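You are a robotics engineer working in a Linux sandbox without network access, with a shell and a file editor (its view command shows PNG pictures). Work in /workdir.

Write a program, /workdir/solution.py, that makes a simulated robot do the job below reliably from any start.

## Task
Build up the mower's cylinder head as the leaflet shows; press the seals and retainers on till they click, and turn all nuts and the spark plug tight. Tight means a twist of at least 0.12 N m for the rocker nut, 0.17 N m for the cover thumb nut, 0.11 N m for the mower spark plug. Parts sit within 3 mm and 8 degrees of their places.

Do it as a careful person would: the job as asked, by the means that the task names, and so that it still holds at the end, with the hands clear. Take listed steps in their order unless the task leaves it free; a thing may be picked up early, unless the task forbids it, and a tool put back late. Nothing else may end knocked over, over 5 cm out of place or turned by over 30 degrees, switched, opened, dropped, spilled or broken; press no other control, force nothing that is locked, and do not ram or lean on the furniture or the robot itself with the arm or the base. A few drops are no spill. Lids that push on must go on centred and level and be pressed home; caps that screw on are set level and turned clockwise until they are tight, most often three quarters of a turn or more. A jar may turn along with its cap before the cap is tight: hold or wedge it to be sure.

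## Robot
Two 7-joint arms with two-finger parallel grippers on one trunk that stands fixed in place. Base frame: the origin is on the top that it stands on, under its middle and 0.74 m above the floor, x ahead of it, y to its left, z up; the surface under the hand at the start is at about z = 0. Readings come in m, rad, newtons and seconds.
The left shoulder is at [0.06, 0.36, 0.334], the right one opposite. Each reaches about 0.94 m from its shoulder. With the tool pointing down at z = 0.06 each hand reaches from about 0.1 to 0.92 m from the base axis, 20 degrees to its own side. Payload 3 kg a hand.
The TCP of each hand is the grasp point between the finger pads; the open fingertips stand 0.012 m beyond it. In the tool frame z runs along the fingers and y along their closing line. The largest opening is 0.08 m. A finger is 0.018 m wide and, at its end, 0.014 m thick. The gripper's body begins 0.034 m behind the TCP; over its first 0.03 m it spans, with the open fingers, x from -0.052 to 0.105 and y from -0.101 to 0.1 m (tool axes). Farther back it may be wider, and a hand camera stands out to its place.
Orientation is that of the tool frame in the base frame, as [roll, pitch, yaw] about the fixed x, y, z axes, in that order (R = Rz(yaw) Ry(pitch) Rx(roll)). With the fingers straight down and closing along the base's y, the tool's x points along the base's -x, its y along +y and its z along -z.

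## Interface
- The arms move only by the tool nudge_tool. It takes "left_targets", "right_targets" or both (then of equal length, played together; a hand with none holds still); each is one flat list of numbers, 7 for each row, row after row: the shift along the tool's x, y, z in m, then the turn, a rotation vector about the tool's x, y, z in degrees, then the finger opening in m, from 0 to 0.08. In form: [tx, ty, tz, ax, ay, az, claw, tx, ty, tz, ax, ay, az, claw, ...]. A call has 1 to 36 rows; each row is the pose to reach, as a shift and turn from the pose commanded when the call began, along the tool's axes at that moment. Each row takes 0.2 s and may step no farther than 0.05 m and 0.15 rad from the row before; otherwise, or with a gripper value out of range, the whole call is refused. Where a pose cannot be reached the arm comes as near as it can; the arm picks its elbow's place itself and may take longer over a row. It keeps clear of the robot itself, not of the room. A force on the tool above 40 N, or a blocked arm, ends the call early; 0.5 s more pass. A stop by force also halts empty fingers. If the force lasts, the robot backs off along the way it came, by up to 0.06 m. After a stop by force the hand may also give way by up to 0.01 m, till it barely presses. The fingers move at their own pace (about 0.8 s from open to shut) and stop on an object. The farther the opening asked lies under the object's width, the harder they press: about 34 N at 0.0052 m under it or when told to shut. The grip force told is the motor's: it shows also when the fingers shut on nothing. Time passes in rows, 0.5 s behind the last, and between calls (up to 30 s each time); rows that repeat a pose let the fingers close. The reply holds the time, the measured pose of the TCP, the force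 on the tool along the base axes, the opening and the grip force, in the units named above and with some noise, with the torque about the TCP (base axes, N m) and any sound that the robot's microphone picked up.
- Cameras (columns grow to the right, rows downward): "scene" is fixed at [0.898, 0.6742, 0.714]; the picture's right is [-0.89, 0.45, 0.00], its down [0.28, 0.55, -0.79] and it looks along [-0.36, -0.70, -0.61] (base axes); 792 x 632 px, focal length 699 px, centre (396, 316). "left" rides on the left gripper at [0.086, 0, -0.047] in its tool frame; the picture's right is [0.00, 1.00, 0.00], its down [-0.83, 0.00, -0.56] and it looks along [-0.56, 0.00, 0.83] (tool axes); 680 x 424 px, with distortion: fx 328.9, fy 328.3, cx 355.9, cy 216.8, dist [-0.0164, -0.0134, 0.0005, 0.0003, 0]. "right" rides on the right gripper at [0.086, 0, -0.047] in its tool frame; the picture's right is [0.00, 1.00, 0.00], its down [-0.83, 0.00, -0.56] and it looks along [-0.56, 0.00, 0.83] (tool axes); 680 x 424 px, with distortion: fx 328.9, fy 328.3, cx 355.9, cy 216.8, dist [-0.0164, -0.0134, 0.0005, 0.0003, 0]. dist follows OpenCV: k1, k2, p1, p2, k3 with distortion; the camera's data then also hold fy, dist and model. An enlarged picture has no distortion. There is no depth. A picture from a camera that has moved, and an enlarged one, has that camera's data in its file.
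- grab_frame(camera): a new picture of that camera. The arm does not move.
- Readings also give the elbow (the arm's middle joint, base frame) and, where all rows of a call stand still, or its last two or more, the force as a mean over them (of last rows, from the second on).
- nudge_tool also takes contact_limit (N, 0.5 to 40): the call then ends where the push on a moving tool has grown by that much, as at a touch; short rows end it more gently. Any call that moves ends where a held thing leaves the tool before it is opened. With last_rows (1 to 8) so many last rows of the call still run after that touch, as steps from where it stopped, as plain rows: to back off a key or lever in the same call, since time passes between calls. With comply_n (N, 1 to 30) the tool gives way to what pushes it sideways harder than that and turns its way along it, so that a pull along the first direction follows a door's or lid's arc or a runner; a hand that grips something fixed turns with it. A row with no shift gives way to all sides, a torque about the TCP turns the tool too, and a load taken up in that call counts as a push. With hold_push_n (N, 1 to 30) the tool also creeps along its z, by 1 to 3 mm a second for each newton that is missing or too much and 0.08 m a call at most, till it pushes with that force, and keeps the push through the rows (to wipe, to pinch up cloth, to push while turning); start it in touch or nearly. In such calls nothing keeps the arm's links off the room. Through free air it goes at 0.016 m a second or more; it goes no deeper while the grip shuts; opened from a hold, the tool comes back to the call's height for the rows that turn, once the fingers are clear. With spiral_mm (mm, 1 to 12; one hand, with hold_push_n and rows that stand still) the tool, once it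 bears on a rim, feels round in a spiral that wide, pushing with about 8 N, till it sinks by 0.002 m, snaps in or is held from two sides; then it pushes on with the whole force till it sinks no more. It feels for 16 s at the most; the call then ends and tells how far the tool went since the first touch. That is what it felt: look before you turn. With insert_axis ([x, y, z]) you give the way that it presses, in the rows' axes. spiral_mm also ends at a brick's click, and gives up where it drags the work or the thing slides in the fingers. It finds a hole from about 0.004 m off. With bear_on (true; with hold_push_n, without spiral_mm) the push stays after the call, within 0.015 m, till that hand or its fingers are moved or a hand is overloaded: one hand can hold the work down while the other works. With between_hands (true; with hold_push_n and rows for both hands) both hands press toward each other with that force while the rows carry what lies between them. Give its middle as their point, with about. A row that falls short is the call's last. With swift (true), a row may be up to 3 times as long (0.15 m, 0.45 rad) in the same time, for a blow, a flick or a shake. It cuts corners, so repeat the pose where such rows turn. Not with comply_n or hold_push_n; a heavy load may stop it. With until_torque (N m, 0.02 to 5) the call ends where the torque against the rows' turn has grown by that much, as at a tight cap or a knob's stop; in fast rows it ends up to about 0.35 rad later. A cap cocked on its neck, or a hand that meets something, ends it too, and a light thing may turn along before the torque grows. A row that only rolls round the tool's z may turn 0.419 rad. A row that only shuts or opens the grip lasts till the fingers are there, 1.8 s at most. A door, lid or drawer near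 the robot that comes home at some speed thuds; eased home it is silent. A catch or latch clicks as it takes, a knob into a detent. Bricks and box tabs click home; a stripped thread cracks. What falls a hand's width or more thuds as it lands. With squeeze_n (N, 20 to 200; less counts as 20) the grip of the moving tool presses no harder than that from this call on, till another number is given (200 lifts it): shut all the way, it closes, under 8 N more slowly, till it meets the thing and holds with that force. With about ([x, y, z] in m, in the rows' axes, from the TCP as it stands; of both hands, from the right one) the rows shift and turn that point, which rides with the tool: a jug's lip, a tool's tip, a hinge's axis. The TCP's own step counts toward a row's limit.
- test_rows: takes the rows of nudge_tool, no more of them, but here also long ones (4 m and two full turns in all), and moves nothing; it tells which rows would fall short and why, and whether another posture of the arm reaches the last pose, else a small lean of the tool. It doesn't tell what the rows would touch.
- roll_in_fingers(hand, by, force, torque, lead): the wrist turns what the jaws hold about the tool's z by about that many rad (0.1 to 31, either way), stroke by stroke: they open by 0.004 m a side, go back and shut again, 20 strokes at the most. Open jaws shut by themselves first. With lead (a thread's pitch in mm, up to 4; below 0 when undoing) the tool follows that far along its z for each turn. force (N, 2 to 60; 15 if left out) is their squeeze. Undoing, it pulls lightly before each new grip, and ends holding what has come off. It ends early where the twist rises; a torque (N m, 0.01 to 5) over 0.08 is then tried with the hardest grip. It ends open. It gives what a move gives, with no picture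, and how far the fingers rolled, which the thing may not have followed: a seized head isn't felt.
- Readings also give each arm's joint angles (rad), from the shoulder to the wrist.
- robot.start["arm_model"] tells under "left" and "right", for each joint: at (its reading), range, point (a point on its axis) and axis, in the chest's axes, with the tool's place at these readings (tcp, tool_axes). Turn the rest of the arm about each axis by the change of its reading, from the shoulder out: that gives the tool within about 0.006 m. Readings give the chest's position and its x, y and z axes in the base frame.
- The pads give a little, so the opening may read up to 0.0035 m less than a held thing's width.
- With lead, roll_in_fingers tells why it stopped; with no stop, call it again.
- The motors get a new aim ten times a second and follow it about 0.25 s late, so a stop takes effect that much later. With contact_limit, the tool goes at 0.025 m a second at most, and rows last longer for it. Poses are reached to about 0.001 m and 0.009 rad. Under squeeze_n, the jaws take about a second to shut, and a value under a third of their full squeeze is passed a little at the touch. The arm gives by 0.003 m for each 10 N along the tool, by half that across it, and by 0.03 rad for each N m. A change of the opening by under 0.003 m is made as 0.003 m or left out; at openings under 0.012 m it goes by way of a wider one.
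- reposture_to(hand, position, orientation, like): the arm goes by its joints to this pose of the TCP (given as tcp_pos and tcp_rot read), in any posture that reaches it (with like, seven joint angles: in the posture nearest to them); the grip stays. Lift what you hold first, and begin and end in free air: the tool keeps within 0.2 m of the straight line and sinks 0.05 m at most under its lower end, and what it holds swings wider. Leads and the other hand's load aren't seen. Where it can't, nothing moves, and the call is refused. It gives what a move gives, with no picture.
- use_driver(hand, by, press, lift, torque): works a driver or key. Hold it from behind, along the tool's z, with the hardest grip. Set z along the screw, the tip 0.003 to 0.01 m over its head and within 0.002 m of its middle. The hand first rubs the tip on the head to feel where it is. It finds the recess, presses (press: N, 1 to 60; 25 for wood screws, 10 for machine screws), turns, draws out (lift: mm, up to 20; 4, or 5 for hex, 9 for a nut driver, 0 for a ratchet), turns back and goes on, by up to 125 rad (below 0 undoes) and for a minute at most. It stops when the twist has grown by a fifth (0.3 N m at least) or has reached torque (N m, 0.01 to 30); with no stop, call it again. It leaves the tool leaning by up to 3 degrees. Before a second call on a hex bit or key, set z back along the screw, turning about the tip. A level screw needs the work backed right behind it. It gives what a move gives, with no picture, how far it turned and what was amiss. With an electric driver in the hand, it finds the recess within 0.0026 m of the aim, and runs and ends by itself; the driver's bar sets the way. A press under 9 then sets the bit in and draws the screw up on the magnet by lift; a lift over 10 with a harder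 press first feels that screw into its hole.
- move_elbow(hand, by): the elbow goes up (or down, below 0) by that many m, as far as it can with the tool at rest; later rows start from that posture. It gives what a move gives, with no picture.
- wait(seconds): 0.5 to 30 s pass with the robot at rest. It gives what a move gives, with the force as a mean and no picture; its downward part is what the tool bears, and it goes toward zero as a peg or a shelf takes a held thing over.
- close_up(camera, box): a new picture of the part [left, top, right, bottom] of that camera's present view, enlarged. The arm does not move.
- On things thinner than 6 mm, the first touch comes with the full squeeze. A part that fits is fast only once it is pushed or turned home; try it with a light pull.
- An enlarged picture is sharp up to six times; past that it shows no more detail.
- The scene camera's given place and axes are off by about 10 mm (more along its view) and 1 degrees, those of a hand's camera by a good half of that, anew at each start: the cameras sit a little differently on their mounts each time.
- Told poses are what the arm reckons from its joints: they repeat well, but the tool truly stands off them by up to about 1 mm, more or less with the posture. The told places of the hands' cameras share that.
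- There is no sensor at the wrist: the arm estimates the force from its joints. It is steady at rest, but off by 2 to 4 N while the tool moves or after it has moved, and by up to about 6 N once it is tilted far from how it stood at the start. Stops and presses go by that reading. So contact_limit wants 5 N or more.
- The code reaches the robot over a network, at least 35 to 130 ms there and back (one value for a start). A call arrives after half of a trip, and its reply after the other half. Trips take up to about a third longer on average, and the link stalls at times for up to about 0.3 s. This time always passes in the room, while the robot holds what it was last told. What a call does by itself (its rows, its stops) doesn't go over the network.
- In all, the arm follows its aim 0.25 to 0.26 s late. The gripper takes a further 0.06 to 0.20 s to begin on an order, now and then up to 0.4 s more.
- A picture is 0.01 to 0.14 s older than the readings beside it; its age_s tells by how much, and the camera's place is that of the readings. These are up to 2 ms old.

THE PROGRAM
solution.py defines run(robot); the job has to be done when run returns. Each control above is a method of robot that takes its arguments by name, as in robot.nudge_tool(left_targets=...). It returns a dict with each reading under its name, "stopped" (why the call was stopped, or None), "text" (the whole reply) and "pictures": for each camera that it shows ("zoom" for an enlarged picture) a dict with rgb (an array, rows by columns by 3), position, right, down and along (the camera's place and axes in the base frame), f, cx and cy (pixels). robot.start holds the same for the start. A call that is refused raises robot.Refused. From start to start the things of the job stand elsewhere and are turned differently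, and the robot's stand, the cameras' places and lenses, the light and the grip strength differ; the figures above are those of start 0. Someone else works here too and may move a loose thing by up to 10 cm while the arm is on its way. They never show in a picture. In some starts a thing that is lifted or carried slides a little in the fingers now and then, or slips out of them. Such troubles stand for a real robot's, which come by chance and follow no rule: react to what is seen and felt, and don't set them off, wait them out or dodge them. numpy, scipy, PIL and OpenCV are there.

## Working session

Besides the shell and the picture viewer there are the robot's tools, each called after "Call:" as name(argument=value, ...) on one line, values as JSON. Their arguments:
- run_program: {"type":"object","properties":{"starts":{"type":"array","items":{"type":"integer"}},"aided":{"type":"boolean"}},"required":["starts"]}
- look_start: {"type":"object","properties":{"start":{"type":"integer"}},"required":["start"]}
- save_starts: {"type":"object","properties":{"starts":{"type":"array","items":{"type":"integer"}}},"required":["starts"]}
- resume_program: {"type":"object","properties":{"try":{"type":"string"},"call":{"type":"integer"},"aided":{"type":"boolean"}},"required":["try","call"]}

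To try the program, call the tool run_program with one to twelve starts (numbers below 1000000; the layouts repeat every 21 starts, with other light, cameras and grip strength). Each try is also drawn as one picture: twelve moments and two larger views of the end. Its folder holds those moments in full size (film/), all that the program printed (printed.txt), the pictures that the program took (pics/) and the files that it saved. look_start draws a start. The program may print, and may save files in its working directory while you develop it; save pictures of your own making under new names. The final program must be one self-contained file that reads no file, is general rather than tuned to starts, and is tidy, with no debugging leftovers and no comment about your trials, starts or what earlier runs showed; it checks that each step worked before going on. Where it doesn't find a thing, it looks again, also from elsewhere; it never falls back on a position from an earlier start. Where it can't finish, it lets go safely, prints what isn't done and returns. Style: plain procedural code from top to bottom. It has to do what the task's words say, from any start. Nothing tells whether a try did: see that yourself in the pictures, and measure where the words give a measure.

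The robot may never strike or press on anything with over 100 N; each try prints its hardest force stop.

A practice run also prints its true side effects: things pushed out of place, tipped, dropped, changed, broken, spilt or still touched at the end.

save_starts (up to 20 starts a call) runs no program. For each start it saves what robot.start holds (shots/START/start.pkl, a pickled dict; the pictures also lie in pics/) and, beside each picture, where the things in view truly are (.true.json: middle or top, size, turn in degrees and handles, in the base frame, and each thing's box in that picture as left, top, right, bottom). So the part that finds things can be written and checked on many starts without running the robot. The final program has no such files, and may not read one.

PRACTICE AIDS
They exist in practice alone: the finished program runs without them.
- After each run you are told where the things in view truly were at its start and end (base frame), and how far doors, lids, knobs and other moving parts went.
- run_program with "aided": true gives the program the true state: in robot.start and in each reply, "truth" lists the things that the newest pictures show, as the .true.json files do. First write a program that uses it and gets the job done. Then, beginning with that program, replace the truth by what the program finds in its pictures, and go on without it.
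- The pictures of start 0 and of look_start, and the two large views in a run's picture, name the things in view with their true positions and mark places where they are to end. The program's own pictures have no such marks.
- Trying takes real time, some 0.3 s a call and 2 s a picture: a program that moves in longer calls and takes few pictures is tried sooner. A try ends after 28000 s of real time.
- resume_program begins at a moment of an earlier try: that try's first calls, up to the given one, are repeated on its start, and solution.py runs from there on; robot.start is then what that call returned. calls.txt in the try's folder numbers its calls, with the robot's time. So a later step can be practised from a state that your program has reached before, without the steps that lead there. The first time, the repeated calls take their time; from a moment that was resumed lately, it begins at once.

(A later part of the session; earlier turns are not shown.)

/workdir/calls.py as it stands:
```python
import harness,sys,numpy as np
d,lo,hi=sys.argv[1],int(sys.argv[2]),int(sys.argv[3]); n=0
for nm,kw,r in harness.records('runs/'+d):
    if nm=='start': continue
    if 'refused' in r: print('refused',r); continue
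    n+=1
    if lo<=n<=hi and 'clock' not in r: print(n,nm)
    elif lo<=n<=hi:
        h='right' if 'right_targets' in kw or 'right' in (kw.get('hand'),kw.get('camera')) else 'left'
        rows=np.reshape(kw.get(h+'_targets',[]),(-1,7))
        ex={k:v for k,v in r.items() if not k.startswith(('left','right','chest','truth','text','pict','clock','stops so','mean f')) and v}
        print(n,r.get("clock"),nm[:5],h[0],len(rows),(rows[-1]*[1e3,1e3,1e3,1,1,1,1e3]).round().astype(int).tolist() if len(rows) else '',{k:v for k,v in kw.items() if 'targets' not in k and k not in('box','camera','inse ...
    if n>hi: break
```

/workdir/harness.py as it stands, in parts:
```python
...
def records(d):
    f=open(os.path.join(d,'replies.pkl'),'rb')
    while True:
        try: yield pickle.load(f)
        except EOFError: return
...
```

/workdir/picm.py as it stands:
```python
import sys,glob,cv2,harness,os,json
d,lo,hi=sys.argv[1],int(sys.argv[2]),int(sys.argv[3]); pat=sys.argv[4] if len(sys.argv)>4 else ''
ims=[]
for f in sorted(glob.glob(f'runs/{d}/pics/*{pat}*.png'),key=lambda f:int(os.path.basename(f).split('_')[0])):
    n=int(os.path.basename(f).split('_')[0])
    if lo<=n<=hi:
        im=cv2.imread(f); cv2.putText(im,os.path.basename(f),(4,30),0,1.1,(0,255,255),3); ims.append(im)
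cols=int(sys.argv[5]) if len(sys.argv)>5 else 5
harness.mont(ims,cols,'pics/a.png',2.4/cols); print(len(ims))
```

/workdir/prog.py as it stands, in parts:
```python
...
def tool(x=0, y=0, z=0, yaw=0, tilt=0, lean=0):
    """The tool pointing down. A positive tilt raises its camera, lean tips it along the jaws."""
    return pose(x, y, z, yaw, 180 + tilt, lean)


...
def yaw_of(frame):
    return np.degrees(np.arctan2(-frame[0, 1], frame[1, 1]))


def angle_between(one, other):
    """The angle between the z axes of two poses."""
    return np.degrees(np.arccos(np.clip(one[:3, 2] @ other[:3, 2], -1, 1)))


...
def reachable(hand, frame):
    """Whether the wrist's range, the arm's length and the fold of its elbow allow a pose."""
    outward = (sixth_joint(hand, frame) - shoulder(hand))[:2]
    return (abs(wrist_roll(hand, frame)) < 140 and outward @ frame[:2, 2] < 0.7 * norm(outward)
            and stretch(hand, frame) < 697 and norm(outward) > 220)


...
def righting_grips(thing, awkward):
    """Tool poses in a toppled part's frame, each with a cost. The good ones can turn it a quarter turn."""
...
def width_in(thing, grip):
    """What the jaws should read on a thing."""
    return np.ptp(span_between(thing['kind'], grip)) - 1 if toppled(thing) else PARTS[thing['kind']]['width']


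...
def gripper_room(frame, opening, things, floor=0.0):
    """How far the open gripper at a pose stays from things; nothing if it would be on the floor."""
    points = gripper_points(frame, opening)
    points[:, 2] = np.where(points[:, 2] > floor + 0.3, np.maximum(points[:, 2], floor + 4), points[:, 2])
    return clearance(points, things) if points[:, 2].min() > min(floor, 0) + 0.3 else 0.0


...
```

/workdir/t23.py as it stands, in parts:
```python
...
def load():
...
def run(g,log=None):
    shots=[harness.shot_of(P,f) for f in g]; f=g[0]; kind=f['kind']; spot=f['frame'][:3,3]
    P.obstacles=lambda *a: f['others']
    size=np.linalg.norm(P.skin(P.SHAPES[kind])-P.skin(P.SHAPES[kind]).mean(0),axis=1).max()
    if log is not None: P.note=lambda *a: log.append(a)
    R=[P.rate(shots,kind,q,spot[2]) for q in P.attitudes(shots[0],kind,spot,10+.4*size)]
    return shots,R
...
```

View /workdir/pics/a.png

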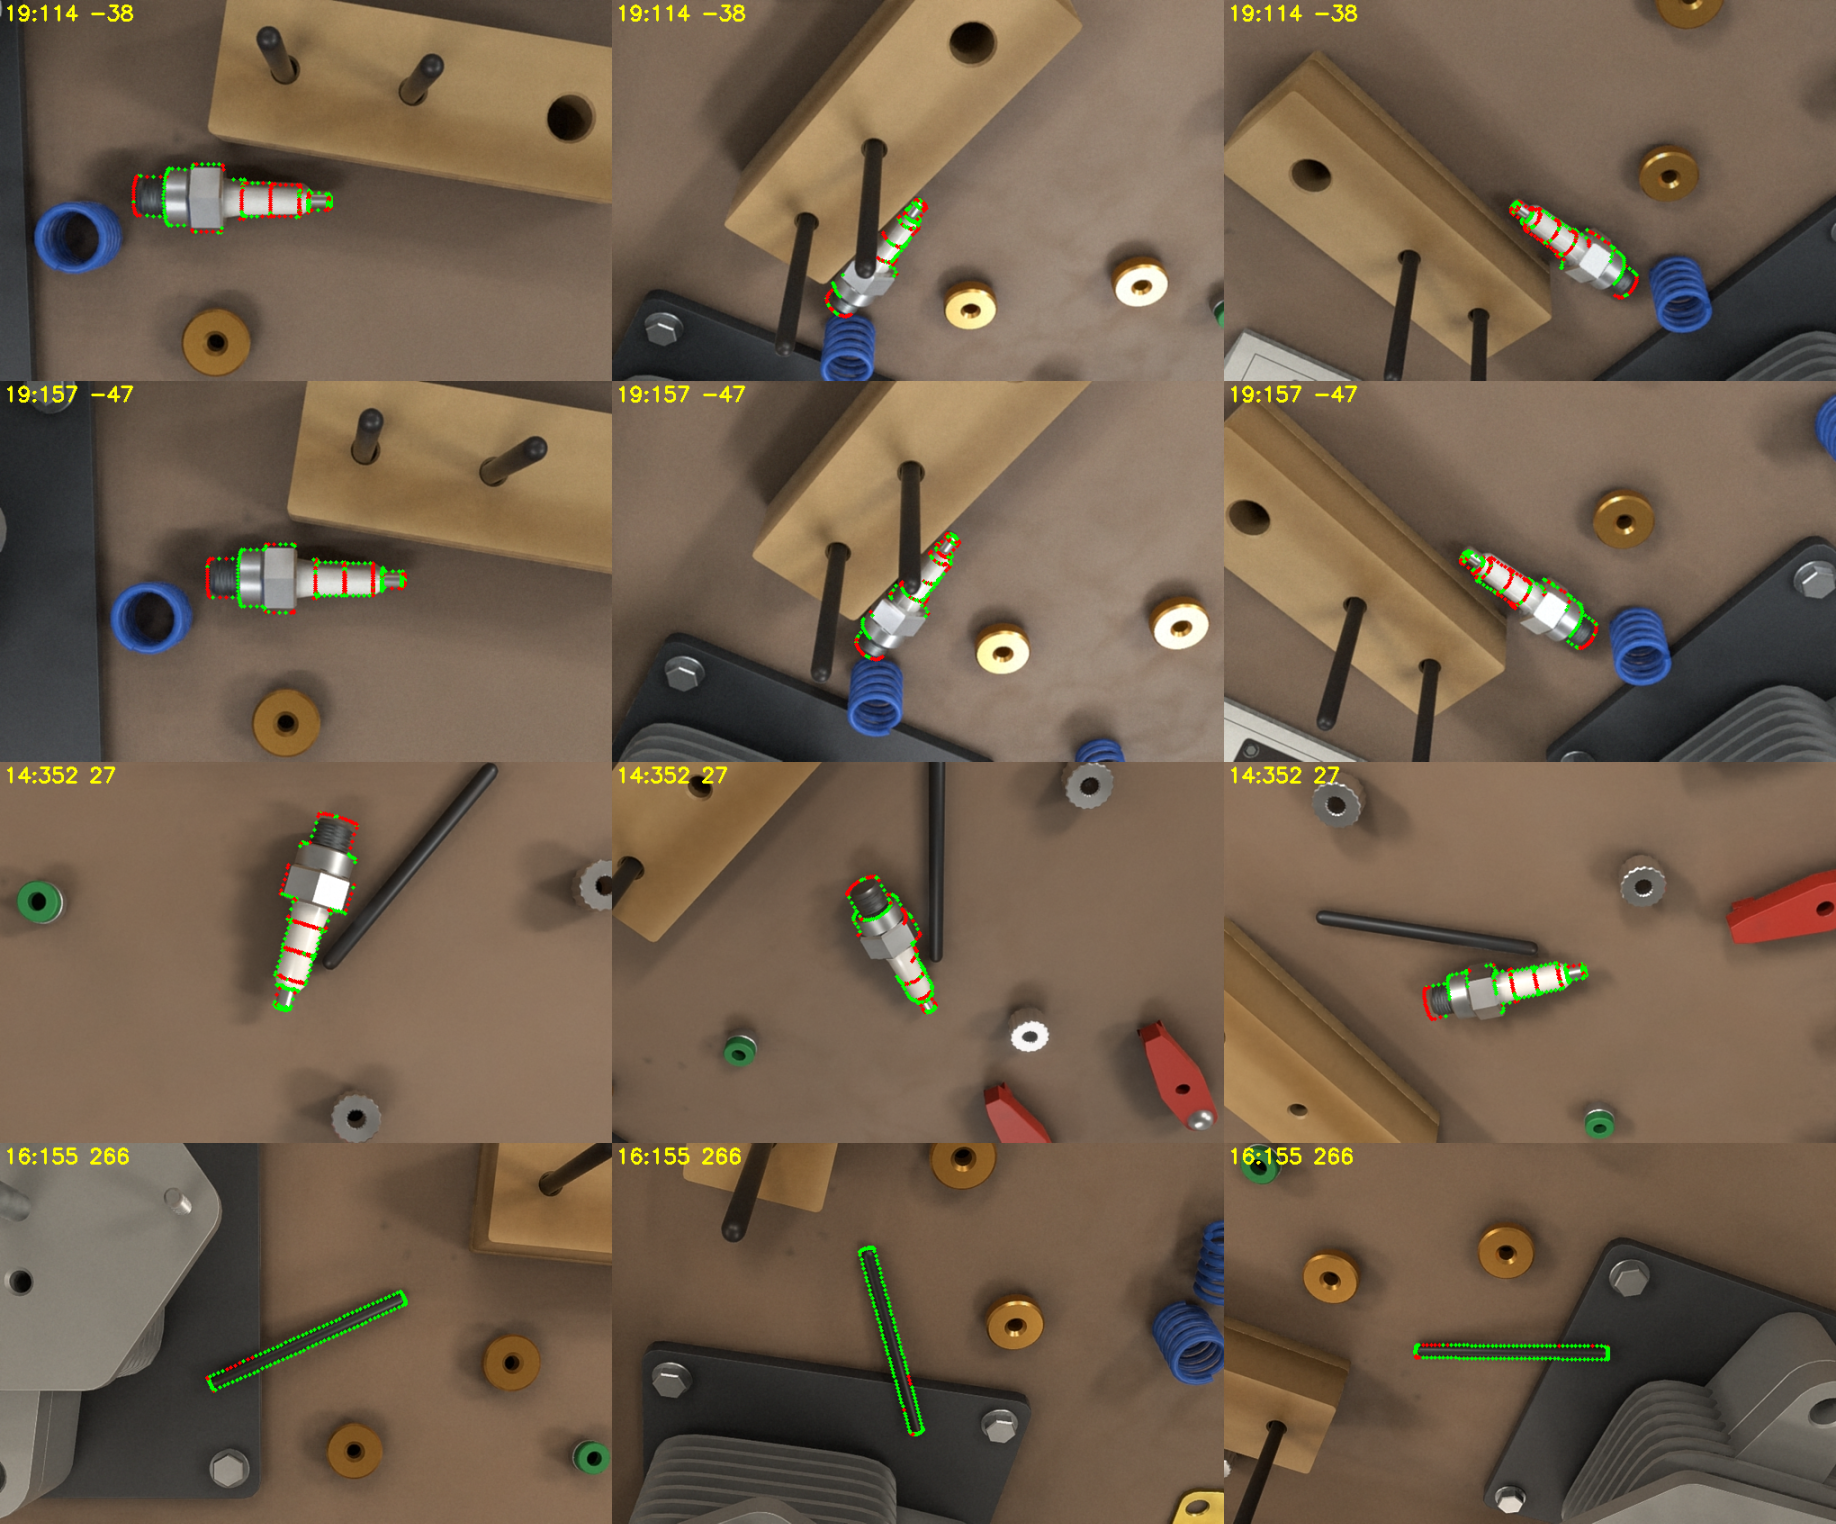

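```bash
cd /workdir; cat > t24.py <<'E'
import t23,numpy as np
P=t23.P; E=t23.load()
g=[g for g in E if g[0]['dir'].endswith('16') and g[-1]['shot']['call']==155][0]
shots,R=t23.run(g); th=max(R,key=lambda r:r[0])[1]
print(th['floor'],th['pose'].round(2)); O=g[0]['others']
print([(o['kind'],o['pose'][:3,3].round()) for o in O])
for grip,cost in P.righting_grips(th,True):
    f=th['pose']@grip
    print(f[:3,3].round(),round(P.yaw_of(f)),round(P.angle_between(f,P.tool())),round(cost),P.reachable('left',f),round(P.width_in(th,grip),1),[(o['kind'],round(P.gripper_room(f,12,[o],th['floor']),1)) for o in O if P.gripper_room(f,12,[o],th['floor'])<3][:3])
E
python3 t24.py
```

```text
1.1127898068240256 [[ 9.1000e-01 -4.0000e-02  4.1000e-01  4.3940e+02]
 [ 4.1000e-01  9.0000e-02 -9.1000e-01  1.0268e+02]
 [ 0.0000e+00  9.9000e-01  1.0000e-01  4.1700e+00]
 [ 0.0000e+00  0.0000e+00  0.0000e+00  1.0000e+00]]
[('head', array([415., -60.,  86.])), ('leaflet', array([257.,  38.,   1.])), ('spring', array([580.,  90.,   1.])), ('rack', array([402., 205.,   1.])), ('plug', array([406., 249.,  27.])), ('pushrod', array([398., 156.,   9.])), ('cover', array([ 606., -394.,    1.])), ('gasket', array([ 402., -275.,   17.])), ('board', array([ 402., -275.,    1.])), ('rocker', array([483., 359.,   1.])), ('rocker', array([625., 223.,   1.])), ('plate', array([652., -40.,   1.])), ('retainer', array([468., 151.,   1.])), ('seal', array([510., 188.,   1.])), ('retainer', array([508.,  82.,   1.])), ('rocker nut', array([335., 184.,   1.])), ('rocker nut', array([522., 264.,   1.])), ('spring', array([579., 128.,   1.])), ('seal', array([635., 102.,   1.])), ('thumb nut', array([ 625., -199.,    1.])), ('thumb nut', array([ 546., -149.,    1.]))]
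[471.  32.  17.] -66 28 42 True 5.1 [('head', 0.0), ('rack', 0.0), ('pushrod', np.float64(2.0))]
[457.  59.  17.] 24 28 25 True 93.1 [('head', 0.0), ('rack', 0.0)]
[473.  28.  17.] 114 28 2 False 5.1 [('head', 0.0)]
[461.  61.  17.] -156 28 25 True 93.1 [('head', 0.0), ('spring', 0.0), ('spring', 0.0)]
[472.  31.  16.] -66 16 36 True 5.1 [('head', 0.0), ('rack', 0.0)]
[458.  60.  16.] 24 16 25 True 93.1 [('head', 0.0), ('rack', np.float64(2.0))]
[473.  29.  16.] 114 16 8 False 5.1 [('head', 0.0)]
[460.  61.  16.] -156 16 25 True 93.1 [('head', 0.0), ('spring', 0.0)]
[472.  30.  16.] -66 0 28 True 5.1 [('head', 0.0)]
[459.  60.  16.] 24 0 25 True 93.1 [('head', 0.0)]
[472.  30.  16.] 114 0 16 False 5.1 [('head', 0.0)]
[459.  60.  16.] -156 0 25 True 93.1 [('head', 0.0)]
[473.  29.  16.] -66 15 21 True 5.1 [('head', 0.0)]
[460.  61.  16.] 24 15 25 True 93.1 [('head', 0.0)]
[472.  31.  16.] 114 15 24 False 5.1 [('head', 0.0)]
[458.  60.  16.] -156 15 25 True 93.1 [('head', 0.0), ('rack', np.float64(2.5))]
[473.  28.  17.] -66 30 13 True 5.1 [('head', 0.0)]
[461.  61.  17.] 24 30 25 True 93.1 [('head', 0.0)]
[471.  33.  17.] 114 30 31 False 5.1 [('head', 0.0)]
[456.  59.  17.] -156 30 25 True 93.1 [('head', 0.0), ('rack', 0.0)]
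[474.  27.  17.] -66 42 7 True 5.1 [('head', 0.0)]
[462.  62.  17.] 24 42 25 True 93.1 [('head', 0.0)]
[471.  34.  17.] 114 42 37 False 5.1 [('head', 0.0), ('pushrod', 0.0)]
[455.  58.  17.] -156 42 25 True 93.1 [('head', 0.0), ('rack', 0.0)]
[474.  26.  16.] -66 50 3 True 5.1 [('head', 0.0)]
[463.  62.  16.] 24 50 25 True 93.1 [('head', 0.0), ('retainer', np.float64(1.0))]
[470.  35.  16.] 114 50 41 True 5.1 [('head', 0.0), ('pushrod', 0.0)]
[454.  58.  16.] -156 50 25 True 93.1 [('head', 0.0), ('rack', 0.0)]
[446.  89.  17.] -66 28 8 True 5.1 [('rack', 0.0), ('pushrod', 0.0)]
[460.  61.  17.] 24 28 75 True 93.1 [('head', 0.0), ('rack', 0.0)]
[445.  91.  17.] 114 28 48 False 5.1 [('head', 0.0)]
[458.  60.  17.] -156 28 75 True 93.1 [('head', 0.0), ('spring', 0.0), ('spring', np.float64(0.8))]
[446.  87.  16.] -66 16 14 True 5.1 [('rack', 0.0), ('pushrod', 0.0)]
[462.  61.  16.] 24 16 81 True 93.1 [('head', 0.0), ('rack', np.float64(1.6))]
[444.  93.  16.] 114 16 42 False 5.1 [('head', 0.0)]
[456.  59.  16.] -156 16 81 True 93.1 [('head', 0.0), ('spring', np.float64(0.5))]
[445.  90.  14.] -66 0 22 True 5.1 [('pushrod', 0.0)]
[459.  60.  14.] 24 0 101 True 93.1 [('head', 0.0)]
[445.  90.  14.] 114 0 34 False 5.1 [('head', 0.0)]
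[459.  60.  14.] -156 0 101 True 93.1 [('head', 0.0)]
[444.  93.  16.] -66 15 29 True 5.1 [('head', np.float64(1.1)), ('pushrod', 0.0)]
[456.  59.  16.] 24 15 94 True 93.1 [('head', 0.0)]
[446.  87.  16.] 114 15 26 False 5.1 [('head', 0.0)]
[462.  61.  16.] -156 15 93 True 93.1 [('head', 0.0), ('rack', np.float64(2.0))]
[445.  91.  17.] -66 30 37 True 5.1 [('head', 0.0)]
[458.  60.  17.] 24 30 86 True 93.1 [('head', 0.0)]
[445.  89.  17.] 114 30 19 False 5.1 [('rack', 0.0), ('pushrod', 0.0)]
[459.  60.  17.] -156 30 86 True 93.1 [('head', 0.0), ('rack', 0.0)]
[446.  89.  17.] -66 42 43 True 5.1 [('head', 0.0)]
[460.  61.  17.] 24 42 80 True 93.1 [('head', 0.0)]
[445.  91.  17.] 114 42 13 True 5.1 [('rack', 0.0), ('pushrod', 0.0)]
[457.  59.  17.] -156 42 80 True 93.1 [('head', 0.0), ('rack', 0.0)]
[446.  87.  16.] -66 50 47 True 5.1 [('head', 0.0)]
[462.  61.  16.] 24 50 76 True 93.1 [('head', 0.0), ('retainer', 0.0)]
[444.  93.  16.] 114 50 9 True 5.1 [('rack', 0.0), ('plug', 0.0), ('pushrod', 0.0)]
[456.  59.  16.] -156 50 76 True 93.1 [('head', 0.0), ('rack', 0.0)]
```

```bash
cd /workdir; python3 t23.py 17:114 17:123 17:139 17:183 | tail -3; python3 calls.py 027_start17 123 170 -q | cut -c1-200
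```

```text
17:183   rate 82.56 0.64 0.87 0.42 503.47 94.15
17:183   rate 91.20 0.39 0.00 2.72 439.55 -214.33
17:183   rate 179.21 0.24 0.62 -0.46 515.09 -129.31
123 close_up
124 227.0 nudge r 17 [-96, -3, 139, 0, -1, 100, 34]  -> [615.5, -113.7, 82.9] [179, 0, -140] F [1.6, -0.4, -2.0] w 34.4 [0.387, 0.548, 0.028, 1.995, -0.003, 0.597, -0.284] 
125 close_up
126 228.3 nudge r 1 [0, 0, 0, 0, 0, 0, 44]  -> [615.5, -113.8, 82.9] [179, 0, -140] F [1.5, -0.5, -2.0] w 44.3 [0.387, 0.548, 0.028, 1.995, -0.003, 0.597, -0.286] 
127 229.7 nudge r 4 [-1, 2, -147, 0, 0, 0, 44]  -> [615.1, -114.0, 229.3] [179, 0, -140] F [1.2, -1.1, 1.1] w 44.3 [0.375, 0.288, 0.04, 1.963, 0.002, 0.89, -0.284] 
128 232.7 nudge r 11 [-12, -24, -13, -9, 27, 39, 80]  -> [640.0, -124.0, 243.2] [180, -28, -180] F [-0.5, -0.6, 1.3] w 80.0 [0.382, 0.628, -0.066, 1.347, 0.187, 1.63, 0.284] 
129 close_up
130 236.7 nudge r 12 [56, -72, 54, 15, -25, -59, 80]  -> [565.3, -195.6, 221.5] [-180, 0, -120] F [1.8, -0.9, -1.4] w 80.0 [0.321, 0.098, -0.005, 2.255, -0.01, 0.791, -0.721] 
131 close_up
132 240.1 nudge r 13 [-77, -97, 0, 0, -1, -80, 80]  -> [688.2, -177.7, 221.8] [-180, 0, -40] F [1.0, -1.5, -0.3] w 80.0 [0.155, 0.433, 0.141, 1.766, -0.063, 0.948, -2.126] 
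133 close_up
134 246.7 nudge r 24 [-57, -7, -20, -34, 13, 137, 80]  -> [648.5, -136.2, 242.5] [-180, -28, -180] F [-0.3, -1.8, -1.7] w 80.0 [0.447, 0.658, -0.183, 1.311, 0.232, 1.658, 0.236] 
135 close_up
136 250.8 nudge r 12 [80, -83, 67, 14, -25, -59, 80]  -> [546.0, -219.2, 221.2] [180, 0, -120] F [0.6, -0.7, 0.1] w 80.0 [0.429, 0.031, -0.148, 2.342, 0.01, 0.768, -0.773] 
137 close_up
138 254.1 nudge r 13 [-77, -97, -1, 0, 0, -80, 80]  -> [668.9, -201.5, 221.3] [180, 0, -40] F [1.6, -0.6, 0.1] w 80.0 [0.312, 0.361, -0.063, 1.874, 0.03, 0.909, -2.208] 
139 close_up
140 260.9 nudge r 24 [-57, -37, -21, -34, 12, 137, 80]  -> [649.4, -136.6, 242.7] [180, -28, 180] F [0.5, -1.2, 0.1] w 80.0 [0.539, 0.675, -0.323, 1.304, 0.316, 1.677, 0.195] 
141 close_up
142 265.2 nudge r 13 [80, -83, 66, 15, -25, -59, 80]  -> [547.4, -220.2, 221.3] [-180, 0, -120] F [1.4, -0.2, 0.1] w 80.0 [0.581, 0.031, -0.302, 2.346, 0.016, 0.759, -0.784] 
143 close_up
144 268.5 nudge r 13 [-76, -96, 0, 0, 0, -80, 80]  -> [669.3, -201.6, 221.9] [180, 0, -40] F [-0.2, -0.9, -0.4] w 80.0 [0.442, 0.37, -0.202, 1.869, 0.087, 0.92, -2.244] 
145 close_up
146 272.5 nudge r 12 [-107, -8, 156, -5, 30, 21, 35]  -> [592.2, -126.7, 65.3] [-179, -30, -61] F [1.8, -1.1, 0.6] w 34.4 [0.864, 0.595, -0.368, 2.058, -0.576, 0.616, -1.03] 
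147 close_up
148 273.4 nudge r 1 [-11, 1, 19, 0, 0, 0, 35]  -> [591.6, -127.1, 43.8] [180, -30, -61] F [1.0, -0.5, 1.7] w 34.4 [0.855, 0.648, -0.358, 2.037, -0.574, 0.599, -1.021] 
149 275.2 nudge r 6 [-14, 0, 24, 0, 0, 0, 35] {'contact_limit': 8} -> [592.6, -126.5, 25.8] [-180, -30, -61] F [1.4, -1.6, 0.3] w 34.4 [0.85, 0.693, -0.356, 2.019, -0.579, 0.571, -1.0] {'stopped': 'st
150 276.2 nudge r 3 [-5, 1, 9, 0, 0, 0, 35] {'contact_limit': 8} -> [593.3, -125.1, 26.1] [-179, -30, -61] F [1.0, -1.8, 0.6] w 34.4 [0.852, 0.693, -0.356, 2.018, -0.581, 0.567, -0.995] {'stopped': 's
151 277.2 nudge r 1 [0, 0, 0, 0, 0, 0, 44]  -> [593.3, -125.1, 26.1] [-179, -30, -61] F [1.0, -1.7, 0.3] w 44.3 [0.852, 0.693, -0.356, 2.018, -0.581, 0.567, -0.995] 
152 278.9 nudge r 5 [102, -2, -177, 0, 0, 0, 44]  -> [593.4, -125.2, 229.5] [-179, -30, -61] F [2.1, -1.7, -0.3] w 44.3 [0.855, 0.258, -0.332, 2.058, -0.56, 0.927, -1.18] 
153 283.1 nudge r 18 [38, -43, 8, -58, -1, 104, 80]  -> [649.7, -136.5, 242.2] [-180, -28, 180] F [0.5, -0.8, -1.4] w 80.0 [0.648, 0.71, -0.483, 1.293, 0.398, 1.702, 0.143] 
154 close_up
155 287.2 nudge r 13 [81, -83, 67, 15, -26, -59, 80]  -> [546.3, -219.8, 221.3] [180, 0, -120] F [2.4, 0.3, -0.8] w 80.0 [0.764, 0.035, -0.485, 2.344, 0.028, 0.766, -0.789] 
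156 close_up
157 290.5 nudge r 13 [-77, -97, 0, 0, 0, -80, 80]  -> [668.8, -201.2, 221.9] [180, 0, -40] F [1.6, -1.9, -0.2] w 80.0 [0.572, 0.379, -0.344, 1.876, 0.152, 0.911, -2.281] 
158 close_up
159 296.8 nudge r 23 [-56, -37, -21, -34, 12, 136, 80]  -> [650.0, -136.9, 242.7] [180, -28, -180] F [0.3, -0.7, -1.7] w 80.0 [0.723, 0.745, -0.606, 1.283, 0.475, 1.73, 0.098] 
160 close_up
161 300.8 nudge r 13 [81, -83, 67, 15, -26, -59, 80]  -> [546.7, -220.2, 221.4] [-180, 0, -120] F [2.4, 0.5, 0.8] w 80.0 [0.972, 0.038, -0.693, 2.347, 0.035, 0.759, -0.791] 
162 close_up
163 304.1 nudge r 13 [-77, -97, 0, 0, 0, -80, 80]  -> [669.3, -201.4, 221.2] [180, 0, -40] F [0.1, -1.8, -0.5] w 80.0 [0.693, 0.403, -0.48, 1.868, 0.229, 0.929, -2.339] 
164 close_up
165 308.1 nudge r 12 [-107, -8, 155, -5, 30, 20, 35]  -> [592.1, -127.1, 66.1] [-180, -30, -60] F [0.2, -1.4, -0.7] w 34.4 [1.162, 0.688, -0.66, 2.087, -0.246, 0.536, -1.267] 
166 close_up
167 309.0 nudge r 1 [-11, 1, 19, 0, 0, 0, 35]  -> [591.0, -127.0, 44.4] [180, -30, -60] F [2.1, -2.3, -0.4] w 34.4 [1.134, 0.731, -0.628, 2.072, -0.234, 0.51, -1.26] 
168 310.4 nudge r 6 [-14, 0, 25, 0, 0, 0, 35] {'contact_limit': 8} -> [592.2, -125.9, 37.0] [-180, -30, -60] F [2.2, -2.3, -0.6] w 34.4 [1.124, 0.749, -0.618, 2.065, -0.232, 0.492, -1.255] {'stopped':
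169 311.3 nudge r 5 [-10, 2, 18, 0, 0, 0, 35] {'contact_limit': 8} -> [592.6, -125.1, 37.3] [-179, -30, -60] F [1.7, -2.3, -0.7] w 34.4 [1.124, 0.749, -0.618, 2.065, -0.234, 0.489, -1.253] {'stopped':
170 312.3 nudge r 1 [0, 0, 0, 0, 0, 0, 44]  -> [592.7, -125.1, 37.3] [-179, -30, -60] F [1.7, -2.4, -0.6] w 44.3 [1.124, 0.749, -0.618, 2.065, -0.234, 0.489, -1.253] {'hardest press of base, trunk or 
```

View /workdir/pics/a.png

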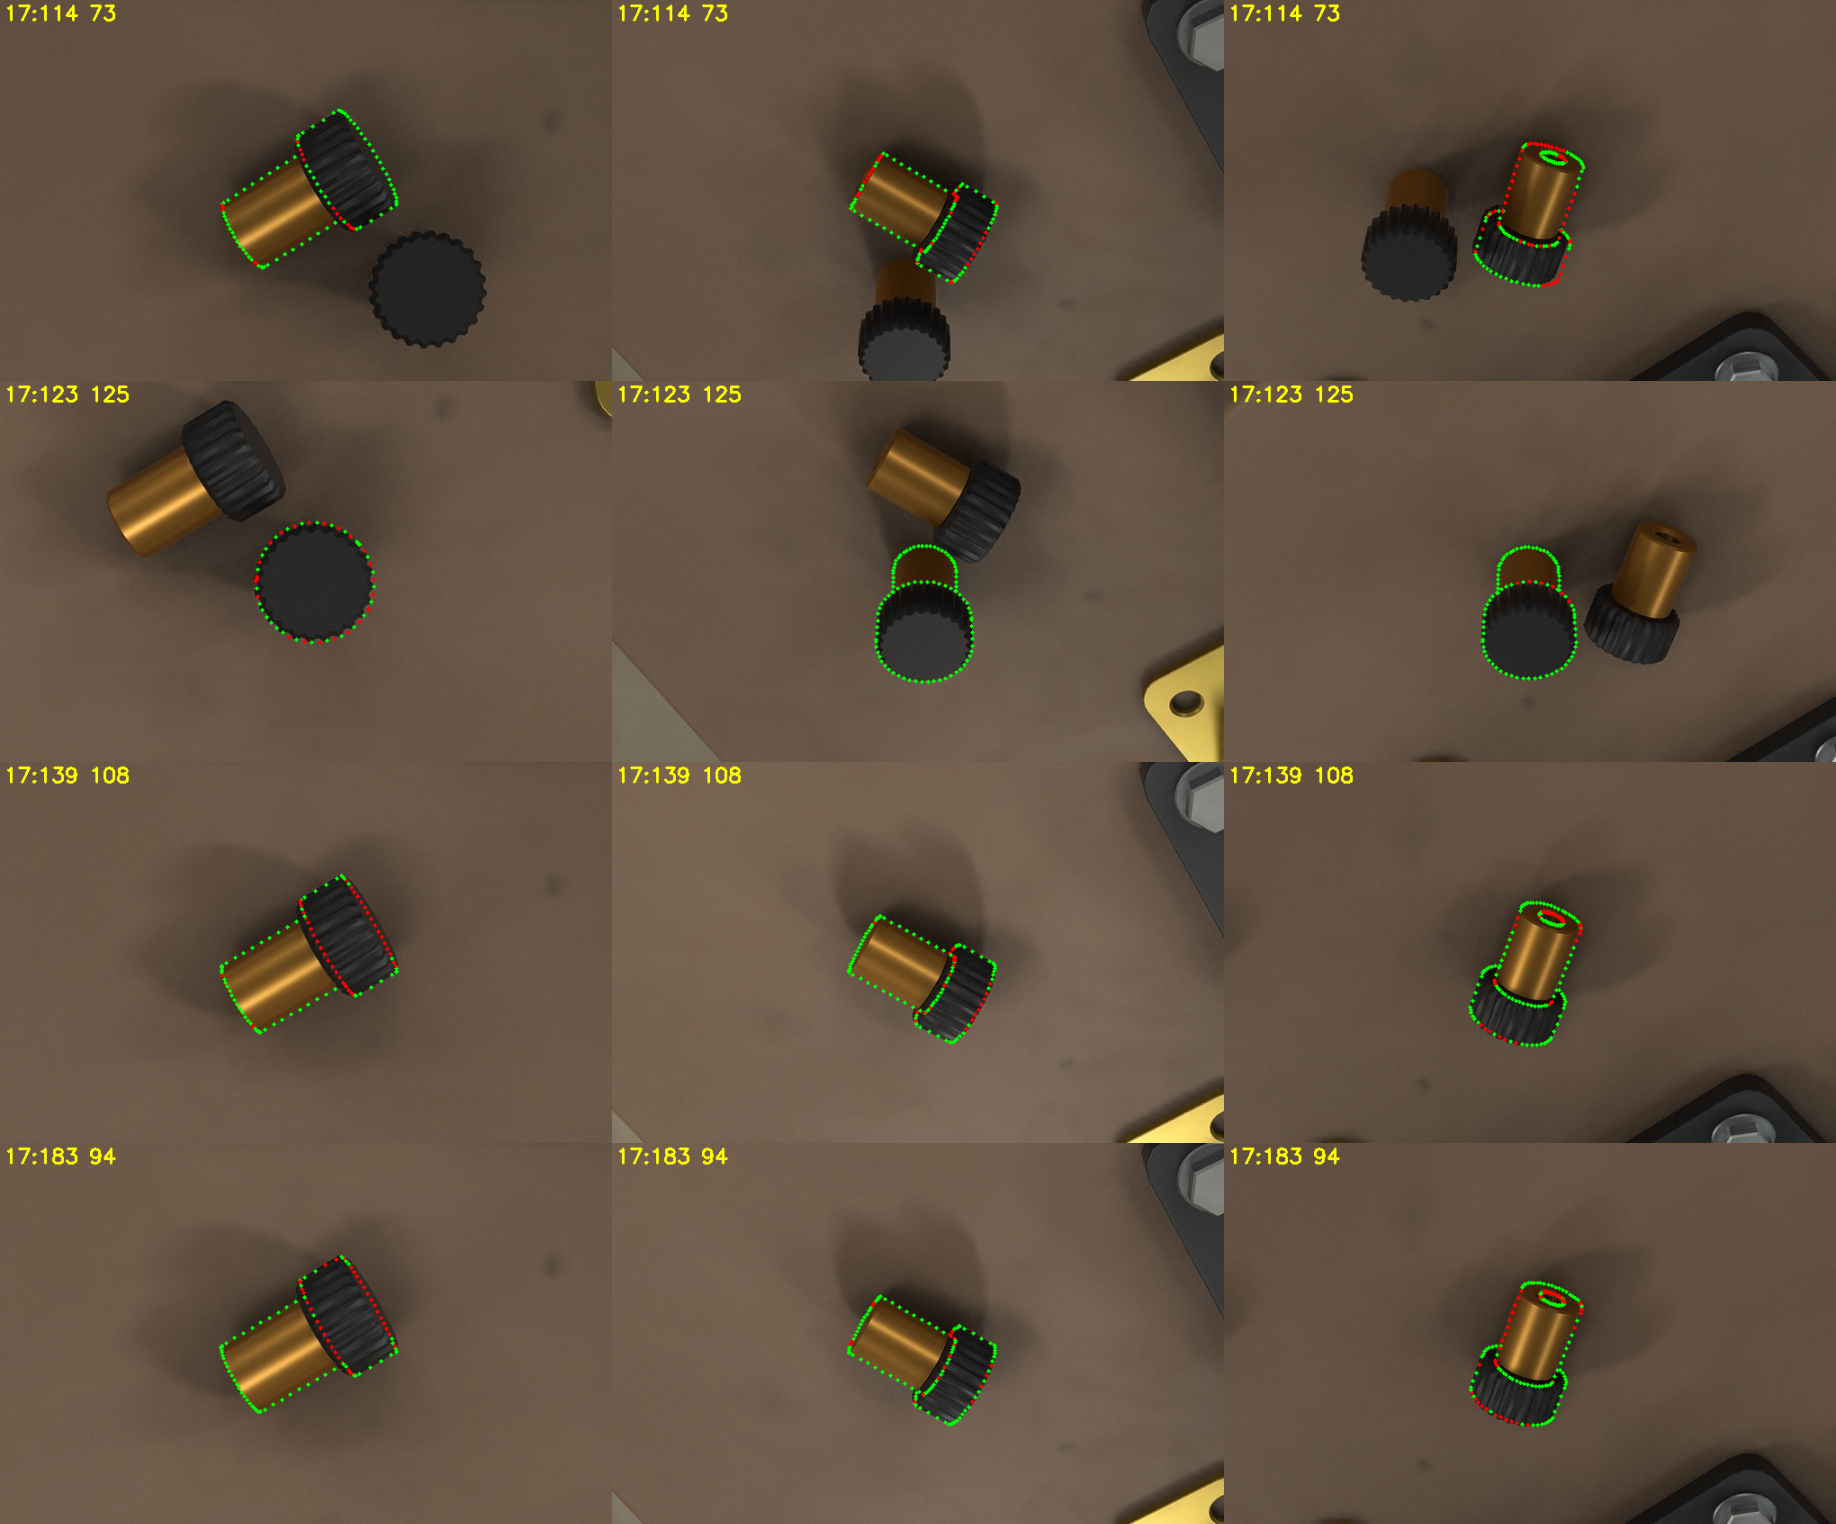

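```bash
cd /workdir; python3 - <<'E'
import harness
n=0
for name,kw,r in harness.records('runs/027_start17'):
    if name=='start' or 'refused' in r: continue
    n+=1
    if n in (149,150,168,170,184,186,511,512,513): print(n,name,r['text'][:1100].replace('\n',' | '),'\n')
E
python3 picm.py 027_start17 147 185 zoom 6; ls runs/027_start17/film
```

```text
149 nudge_tool clock: 275.2 | left_tcp_pos: [0.4498, 0.431, 0.3387] | left_tcp_rot: [-3.14, -0.002, -3.141] | left_ft_force: [0.3, 0.6, -0.1] | left_moment: [0.11, -0.15, -0.2] | left_gripper_width: 0.0248 | left_grasp_force: 0.0 | left_joint angles: [-0.129, -0.469, -0.049, 2.527, -0.023, 1.084, -0.161] | left_elbow: [-0.009, 0.355, 0.653] | right_tcp_pos: [0.5926, -0.1265, 0.0258] | right_tcp_rot: [-3.138, -0.525, -1.068] | right_ft_force: [1.4, -1.6, 0.3] | right_moment: [0.27, 0.05, 0.15] | right_gripper_width: 0.0344 | right_grasp_force: 0.0 | right_joint angles: [0.85, 0.693, -0.356, 2.019, -0.579, 0.571, -1.0] | right_elbow: [0.254, -0.183, 0.5278] | right joints allow a turn about the tool's z of: [4.014, -2.793] | the right forearm leant on something, up to 17 N | chest position: [0.0001, -0.0001, 0.334] | chest axes: [[1.0, 0.0, 0.0], [0.0, 1.0, 0.0], [0.0, 0.0, 1.0]] | stops so far: 1 | stopped in row 6 (right hand): the arm was blocked (forearm on something outside); the commanded pose is now the measured one 

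150 nudge_tool clock: 276.2 | left_tcp_pos: [0.4498, 0.4311, 0.3386] | left_tcp_rot: [-3.14, -0.002, -3.141] | left_ft_force: [0.4, 0.4, -0.1] | left_moment: [0.12, -0.14, -0.18] | left_gripper_width: 0.0248 | left_grasp_force: 0.1 | left_joint angles: [-0.129, -0.469, -0.049, 2.527, -0.023, 1.084, -0.161] | left_elbow: [-0.009, 0.355, 0.653] | right_tcp_pos: [0.5933, -0.1251, 0.0261] | right_tcp_rot: [-3.131, -0.524, -1.071] | right_ft_force: [1.0, -1.8, 0.6] | right_moment: [0.24, -0.03, 0.21] | right_gripper_width: 0.0344 | right_grasp_force: 0.1 | right_joint angles: [0.852, 0.693, -0.356, 2.018, -0.581, 0.567, -0.995] | right_elbow: [0.2541, -0.1819, 0.5279] | right joints allow a turn about the tool's z of: [4.014, -2.793] | the right forearm leant on something, up to 23 N | chest position: [0.0001, -0.0001, 0.334] | chest axes: [[1.0, 0.0, 0.0], [0.0, 1.0, 0.0], [0.0, 0.0, 1.0]] | stops so far: 2 | stopped in row 3 (right hand): the arm was blocked; the commanded pose is now the measured one 

168 nudge_tool clock: 310.4 | left_tcp_pos: [0.4498, 0.4311, 0.3386] | left_tcp_rot: [-3.14, -0.002, -3.141] | left_ft_force: [0.0, 0.6, 0.4] | left_moment: [0.13, -0.17, -0.13] | left_gripper_width: 0.0248 | left_grasp_force: 0.0 | left_joint angles: [-0.129, -0.469, -0.049, 2.527, -0.023, 1.084, -0.161] | left_elbow: [-0.009, 0.355, 0.653] | right_tcp_pos: [0.5922, -0.1259, 0.037] | right_tcp_rot: [-3.135, -0.518, -1.047] | right_ft_force: [2.2, -2.3, -0.6] | right_moment: [0.16, 0.14, 0.06] | right_gripper_width: 0.0344 | right_grasp_force: 0.1 | right_joint angles: [1.124, 0.749, -0.618, 2.065, -0.232, 0.492, -1.255] | right_elbow: [0.2171, -0.1421, 0.5201] | right joints allow a turn about the tool's z of: [4.189, -2.793] | the right forearm leant on something, up to 42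 N | chest position: [0.0001, -0.0001, 0.334] | chest axes: [[1.0, 0.0, 0.0], [0.0, 1.0, 0.0], [0.0, 0.0, 1.0]] | hardest press of base, trunk or arm so far: 40 N | stops so far: 3 | stopped in row 4 (right hand): the arm was blocked (forearm on something outside); the commanded pose is now the measured one 

170 nudge_tool clock: 312.3 | left_tcp_pos: [0.4498, 0.431, 0.3387] | left_tcp_rot: [-3.14, -0.002, -3.141] | left_ft_force: [-0.3, 0.5, 0.9] | left_mean force: [-0.2, 0.51, 0.88] | left_moment: [0.12, -0.22, -0.14] | left_gripper_width: 0.0248 | left_grasp_force: 0.0 | left_joint angles: [-0.129, -0.469, -0.049, 2.527, -0.023, 1.084, -0.161] | left_elbow: [-0.009, 0.355, 0.653] | right_tcp_pos: [0.5927, -0.1251, 0.0373] | right_tcp_rot: [-3.131, -0.517, -1.047] | right_ft_force: [1.7, -2.4, -0.6] | right_mean force: [1.78, -2.27, -0.7] | right_moment: [0.18, 0.09, 0.11] | right_gripper_width: 0.0443 | right_grasp_force: 0.0 | right_joint angles: [1.124, 0.749, -0.618, 2.065, -0.234, 0.489, -1.253] | right_elbow: [0.2171, -0.1421, 0.5201] | right joints allow a turn about the tool's z of: [4.189, -2.793] | chest position: [0.0001, -0.0001, 0.334] | chest axes: [[1.0, 0.0, 0.0], [0.0, 1.0, 0.0], [0.0, 0.0, 1.0]] | hardest press of base, trunk or arm so far: 40 N | stops so far: 4 

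184 nudge_tool clock: 342.5 | left_tcp_pos: [0.4499, 0.4311, 0.3387] | left_tcp_rot: [-3.14, -0.002, -3.141] | left_ft_force: [0.3, 0.2, 0.0] | left_moment: [0.12, -0.12, -0.16] | left_gripper_width: 0.0248 | left_grasp_force: 0.1 | left_joint angles: [-0.127, -0.469, -0.049, 2.527, -0.023, 1.084, -0.161] | left_elbow: [-0.009, 0.355, 0.653] | right_tcp_pos: [0.5923, -0.1279, 0.0666] | right_tcp_rot: [-3.14, -0.527, -1.054] | right_ft_force: [1.4, -1.5, -0.1] | right_moment: [0.14, 0.03, 0.04] | right_gripper_width: 0.0344 | right_grasp_force: 0.0 | right_joint angles: [1.393, 0.841, -0.869, 2.086, 0.173, 0.541, -1.548] | right_elbow: [0.1701, -0.1039, 0.5051] | right joints allow a turn about the tool's z of: [4.189, -2.618] | chest position: [0.0001, -0.0001, 0.334] | chest axes: [[1.0, 0.0, 0.0], [0.0, 1.0, 0.0], [0.0, 0.0, 1.0]] | hardest press of base, trunk or arm so far: 40 N | stops so far: 4 

186 nudge_tool clock: 343.6 | left_tcp_pos: [0.4498, 0.4311, 0.3386] | left_tcp_rot: [-3.14, -0.002, -3.141] | left_ft_force: [0.4, 0.1, -0.3] | left_moment: [0.1, -0.1, -0.16] | left_gripper_width: 0.0248 | left_grasp_force: 0.0 | left_joint angles: [-0.129, -0.469, -0.049, 2.527, -0.023, 1.084, -0.161] | left_elbow: [-0.009, 0.355, 0.653] | right_tcp_pos: [0.5923, -0.1276, 0.0565] | right_tcp_rot: [-3.14, -0.527, -1.056] | right_ft_force: [2.2, -0.7, -0.8] | right_moment: [0.18, 0.2, 0.03] | right_gripper_width: 0.0344 | right_grasp_force: 0.0 | right_joint angles: [1.377, 0.86, -0.85, 2.077, 0.176, 0.527, -1.541] | right_elbow: [0.1739, -0.1021, 0.499] | right joints allow a turn about the tool's z of: [4.189, -2.618] | the right forearm leant on something, up to 30 N | chest position: [0.0001, -0.0001, 0.334] | chest axes: [[1.0, 0.0, 0.0], [0.0, 1.0, 0.0], [0.0, 0.0,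 1.0]] | hardest press of base, trunk or arm so far: 40 N | stops so far: 5, the hardest at 40 N | stopped in row 1 (right hand): the force on the tool passed its limit at 40 N (the readings are from after the stop); the commanded pose is now the measured one 

511 nudge_tool clock: 916.8 | left_tcp_pos: [0.5819, -0.0251, 0.2301] | left_tcp_rot: [-3.138, -1.223, 1.042] | left_ft_force: [-3.2, 0.1, -0.2] | left_moment: [0.18, -0.23, -0.35] | left_gripper_width: 0.0099 | left_grasp_force: 0.1 | left_joint angles: [1.365, 0.81, -0.597, 1.515, -0.717, 1.454, -0.981] | left_elbow: [0.1621, 0.0988, 0.5031] | right_tcp_pos: [0.4499, -0.4309, 0.3395] | right_tcp_rot: [3.136, -0.002, 3.14] | right_ft_force: [1.5, -0.7, -0.5] | right_moment: [0.17, 0.23, -0.04] | right_gripper_width: 0.08 | right_grasp_force: 0.1 | right_joint angles: [0.075, -0.483, -0.237, 2.525, -0.119, 1.093, -0.079] | right_elbow: [-0.0141, -0.385, 0.651] | left joints allow a turn about the tool's z of: [2.793, -3.665] | chest position: [0.0001, -0.0001, 0.334] | chest axes: [[1.0, 0.0, 0.0], [0.0, 1.0, 0.0], [0.0, 0.0, 1.0]] | hardest press of base, trunk or arm so far: 40 N | stops so far: 7, the hardest at 40 N 

512 nudge_tool clock: 919.5 | left_tcp_pos: [0.5723, -0.0015, 0.285] | left_tcp_rot: [3.14, -0.911, 1.948] | left_ft_force: [-3.9, -2.1, 0.8] | left_moment: [0.36, -0.34, -0.41] | left_gripper_width: 0.0797 | left_grasp_force: 0.0 | left_joint angles: [0.915, 1.173, -0.548, 0.461, -0.063, 2.327, -0.742] | left_elbow: [0.2879, 0.1339, 0.3921] | left hand out of reach, approached as far as the arm can: row 10 (row 10: the arm is stretched; short by 0.007 m and 0.105 rad) | right_tcp_pos: [0.4499, -0.4308, 0.3395] | right_tcp_rot: [3.136, -0.002, 3.14] | right_ft_force: [1.7, -0.7, -0.5] | right_moment: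 [0.16, 0.25, -0.03] | right_gripper_width: 0.08 | right_grasp_force: 0.0 | right_joint angles: [0.075, -0.483, -0.237, 2.525, -0.119, 1.093, -0.079] | right_elbow: [-0.0141, -0.385, 0.651] | left joints allow a turn about the tool's z of: [2.967, -2.967] | chest position: [0.0001, -0.0001, 0.334] | chest axes: [[1.0, 0.0, 0.0], [0.0, 1.0, 0.0], [0.0, 0.0, 1.0]] | hardest press of base, trunk or arm so far: 40 N | stops so far: 7, the hardest at 40 N 

513 nudge_tool clock: 923.9 | left_tcp_pos: [0.4503, 0.4298, 0.3399] | left_tcp_rot: [-3.14, 0.002, 3.142] | left_ft_force: [-0.1, -0.4, 0.5] | left_moment: [0.11, -0.23, 0.07] | left_gripper_width: 0.0797 | left_grasp_force: 0.1 | left_joint angles: [0.752, -0.709, -0.819, 2.498, -0.527, 1.22, 0.267] | left_elbow: [-0.0182, 0.515, 0.611] | right_tcp_pos: [0.4499, -0.4308, 0.3395] | right_tcp_rot: [3.136, -0.002, -3.142] | right_ft_force: [1.5, -2.1, -0.1] | right_moment: [0.24, 0.22, -0.01] | right_gripper_width: 0.08 | right_grasp_force: 0.0 | right_joint angles: [0.075, -0.483, -0.237, 2.525, -0.119, 1.093, -0.08] | right_elbow: [-0.0141, -0.385, 0.651] | left joints allow a turn about the tool's z of: [4.363, -2.094] | chest position: [0.0001, -0.0001, 0.334] | chest axes: [[1.0, 0.0002, 0.0], [-0.0002, 1.0, 0.0], [0.0, 0.0, 1.0]] | hardest press of base, trunk or arm so far: 40 N | stops so far: 7, the hardest at 40 N 

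13
00_0s.png
01_39s.png
02_86s.png
03_124s.png
04_197s.png
05_283s.png
06_397s.png
07_551s.png
08_754s.png
09_881s.png
10_1033s.png
11_1187s.png
```

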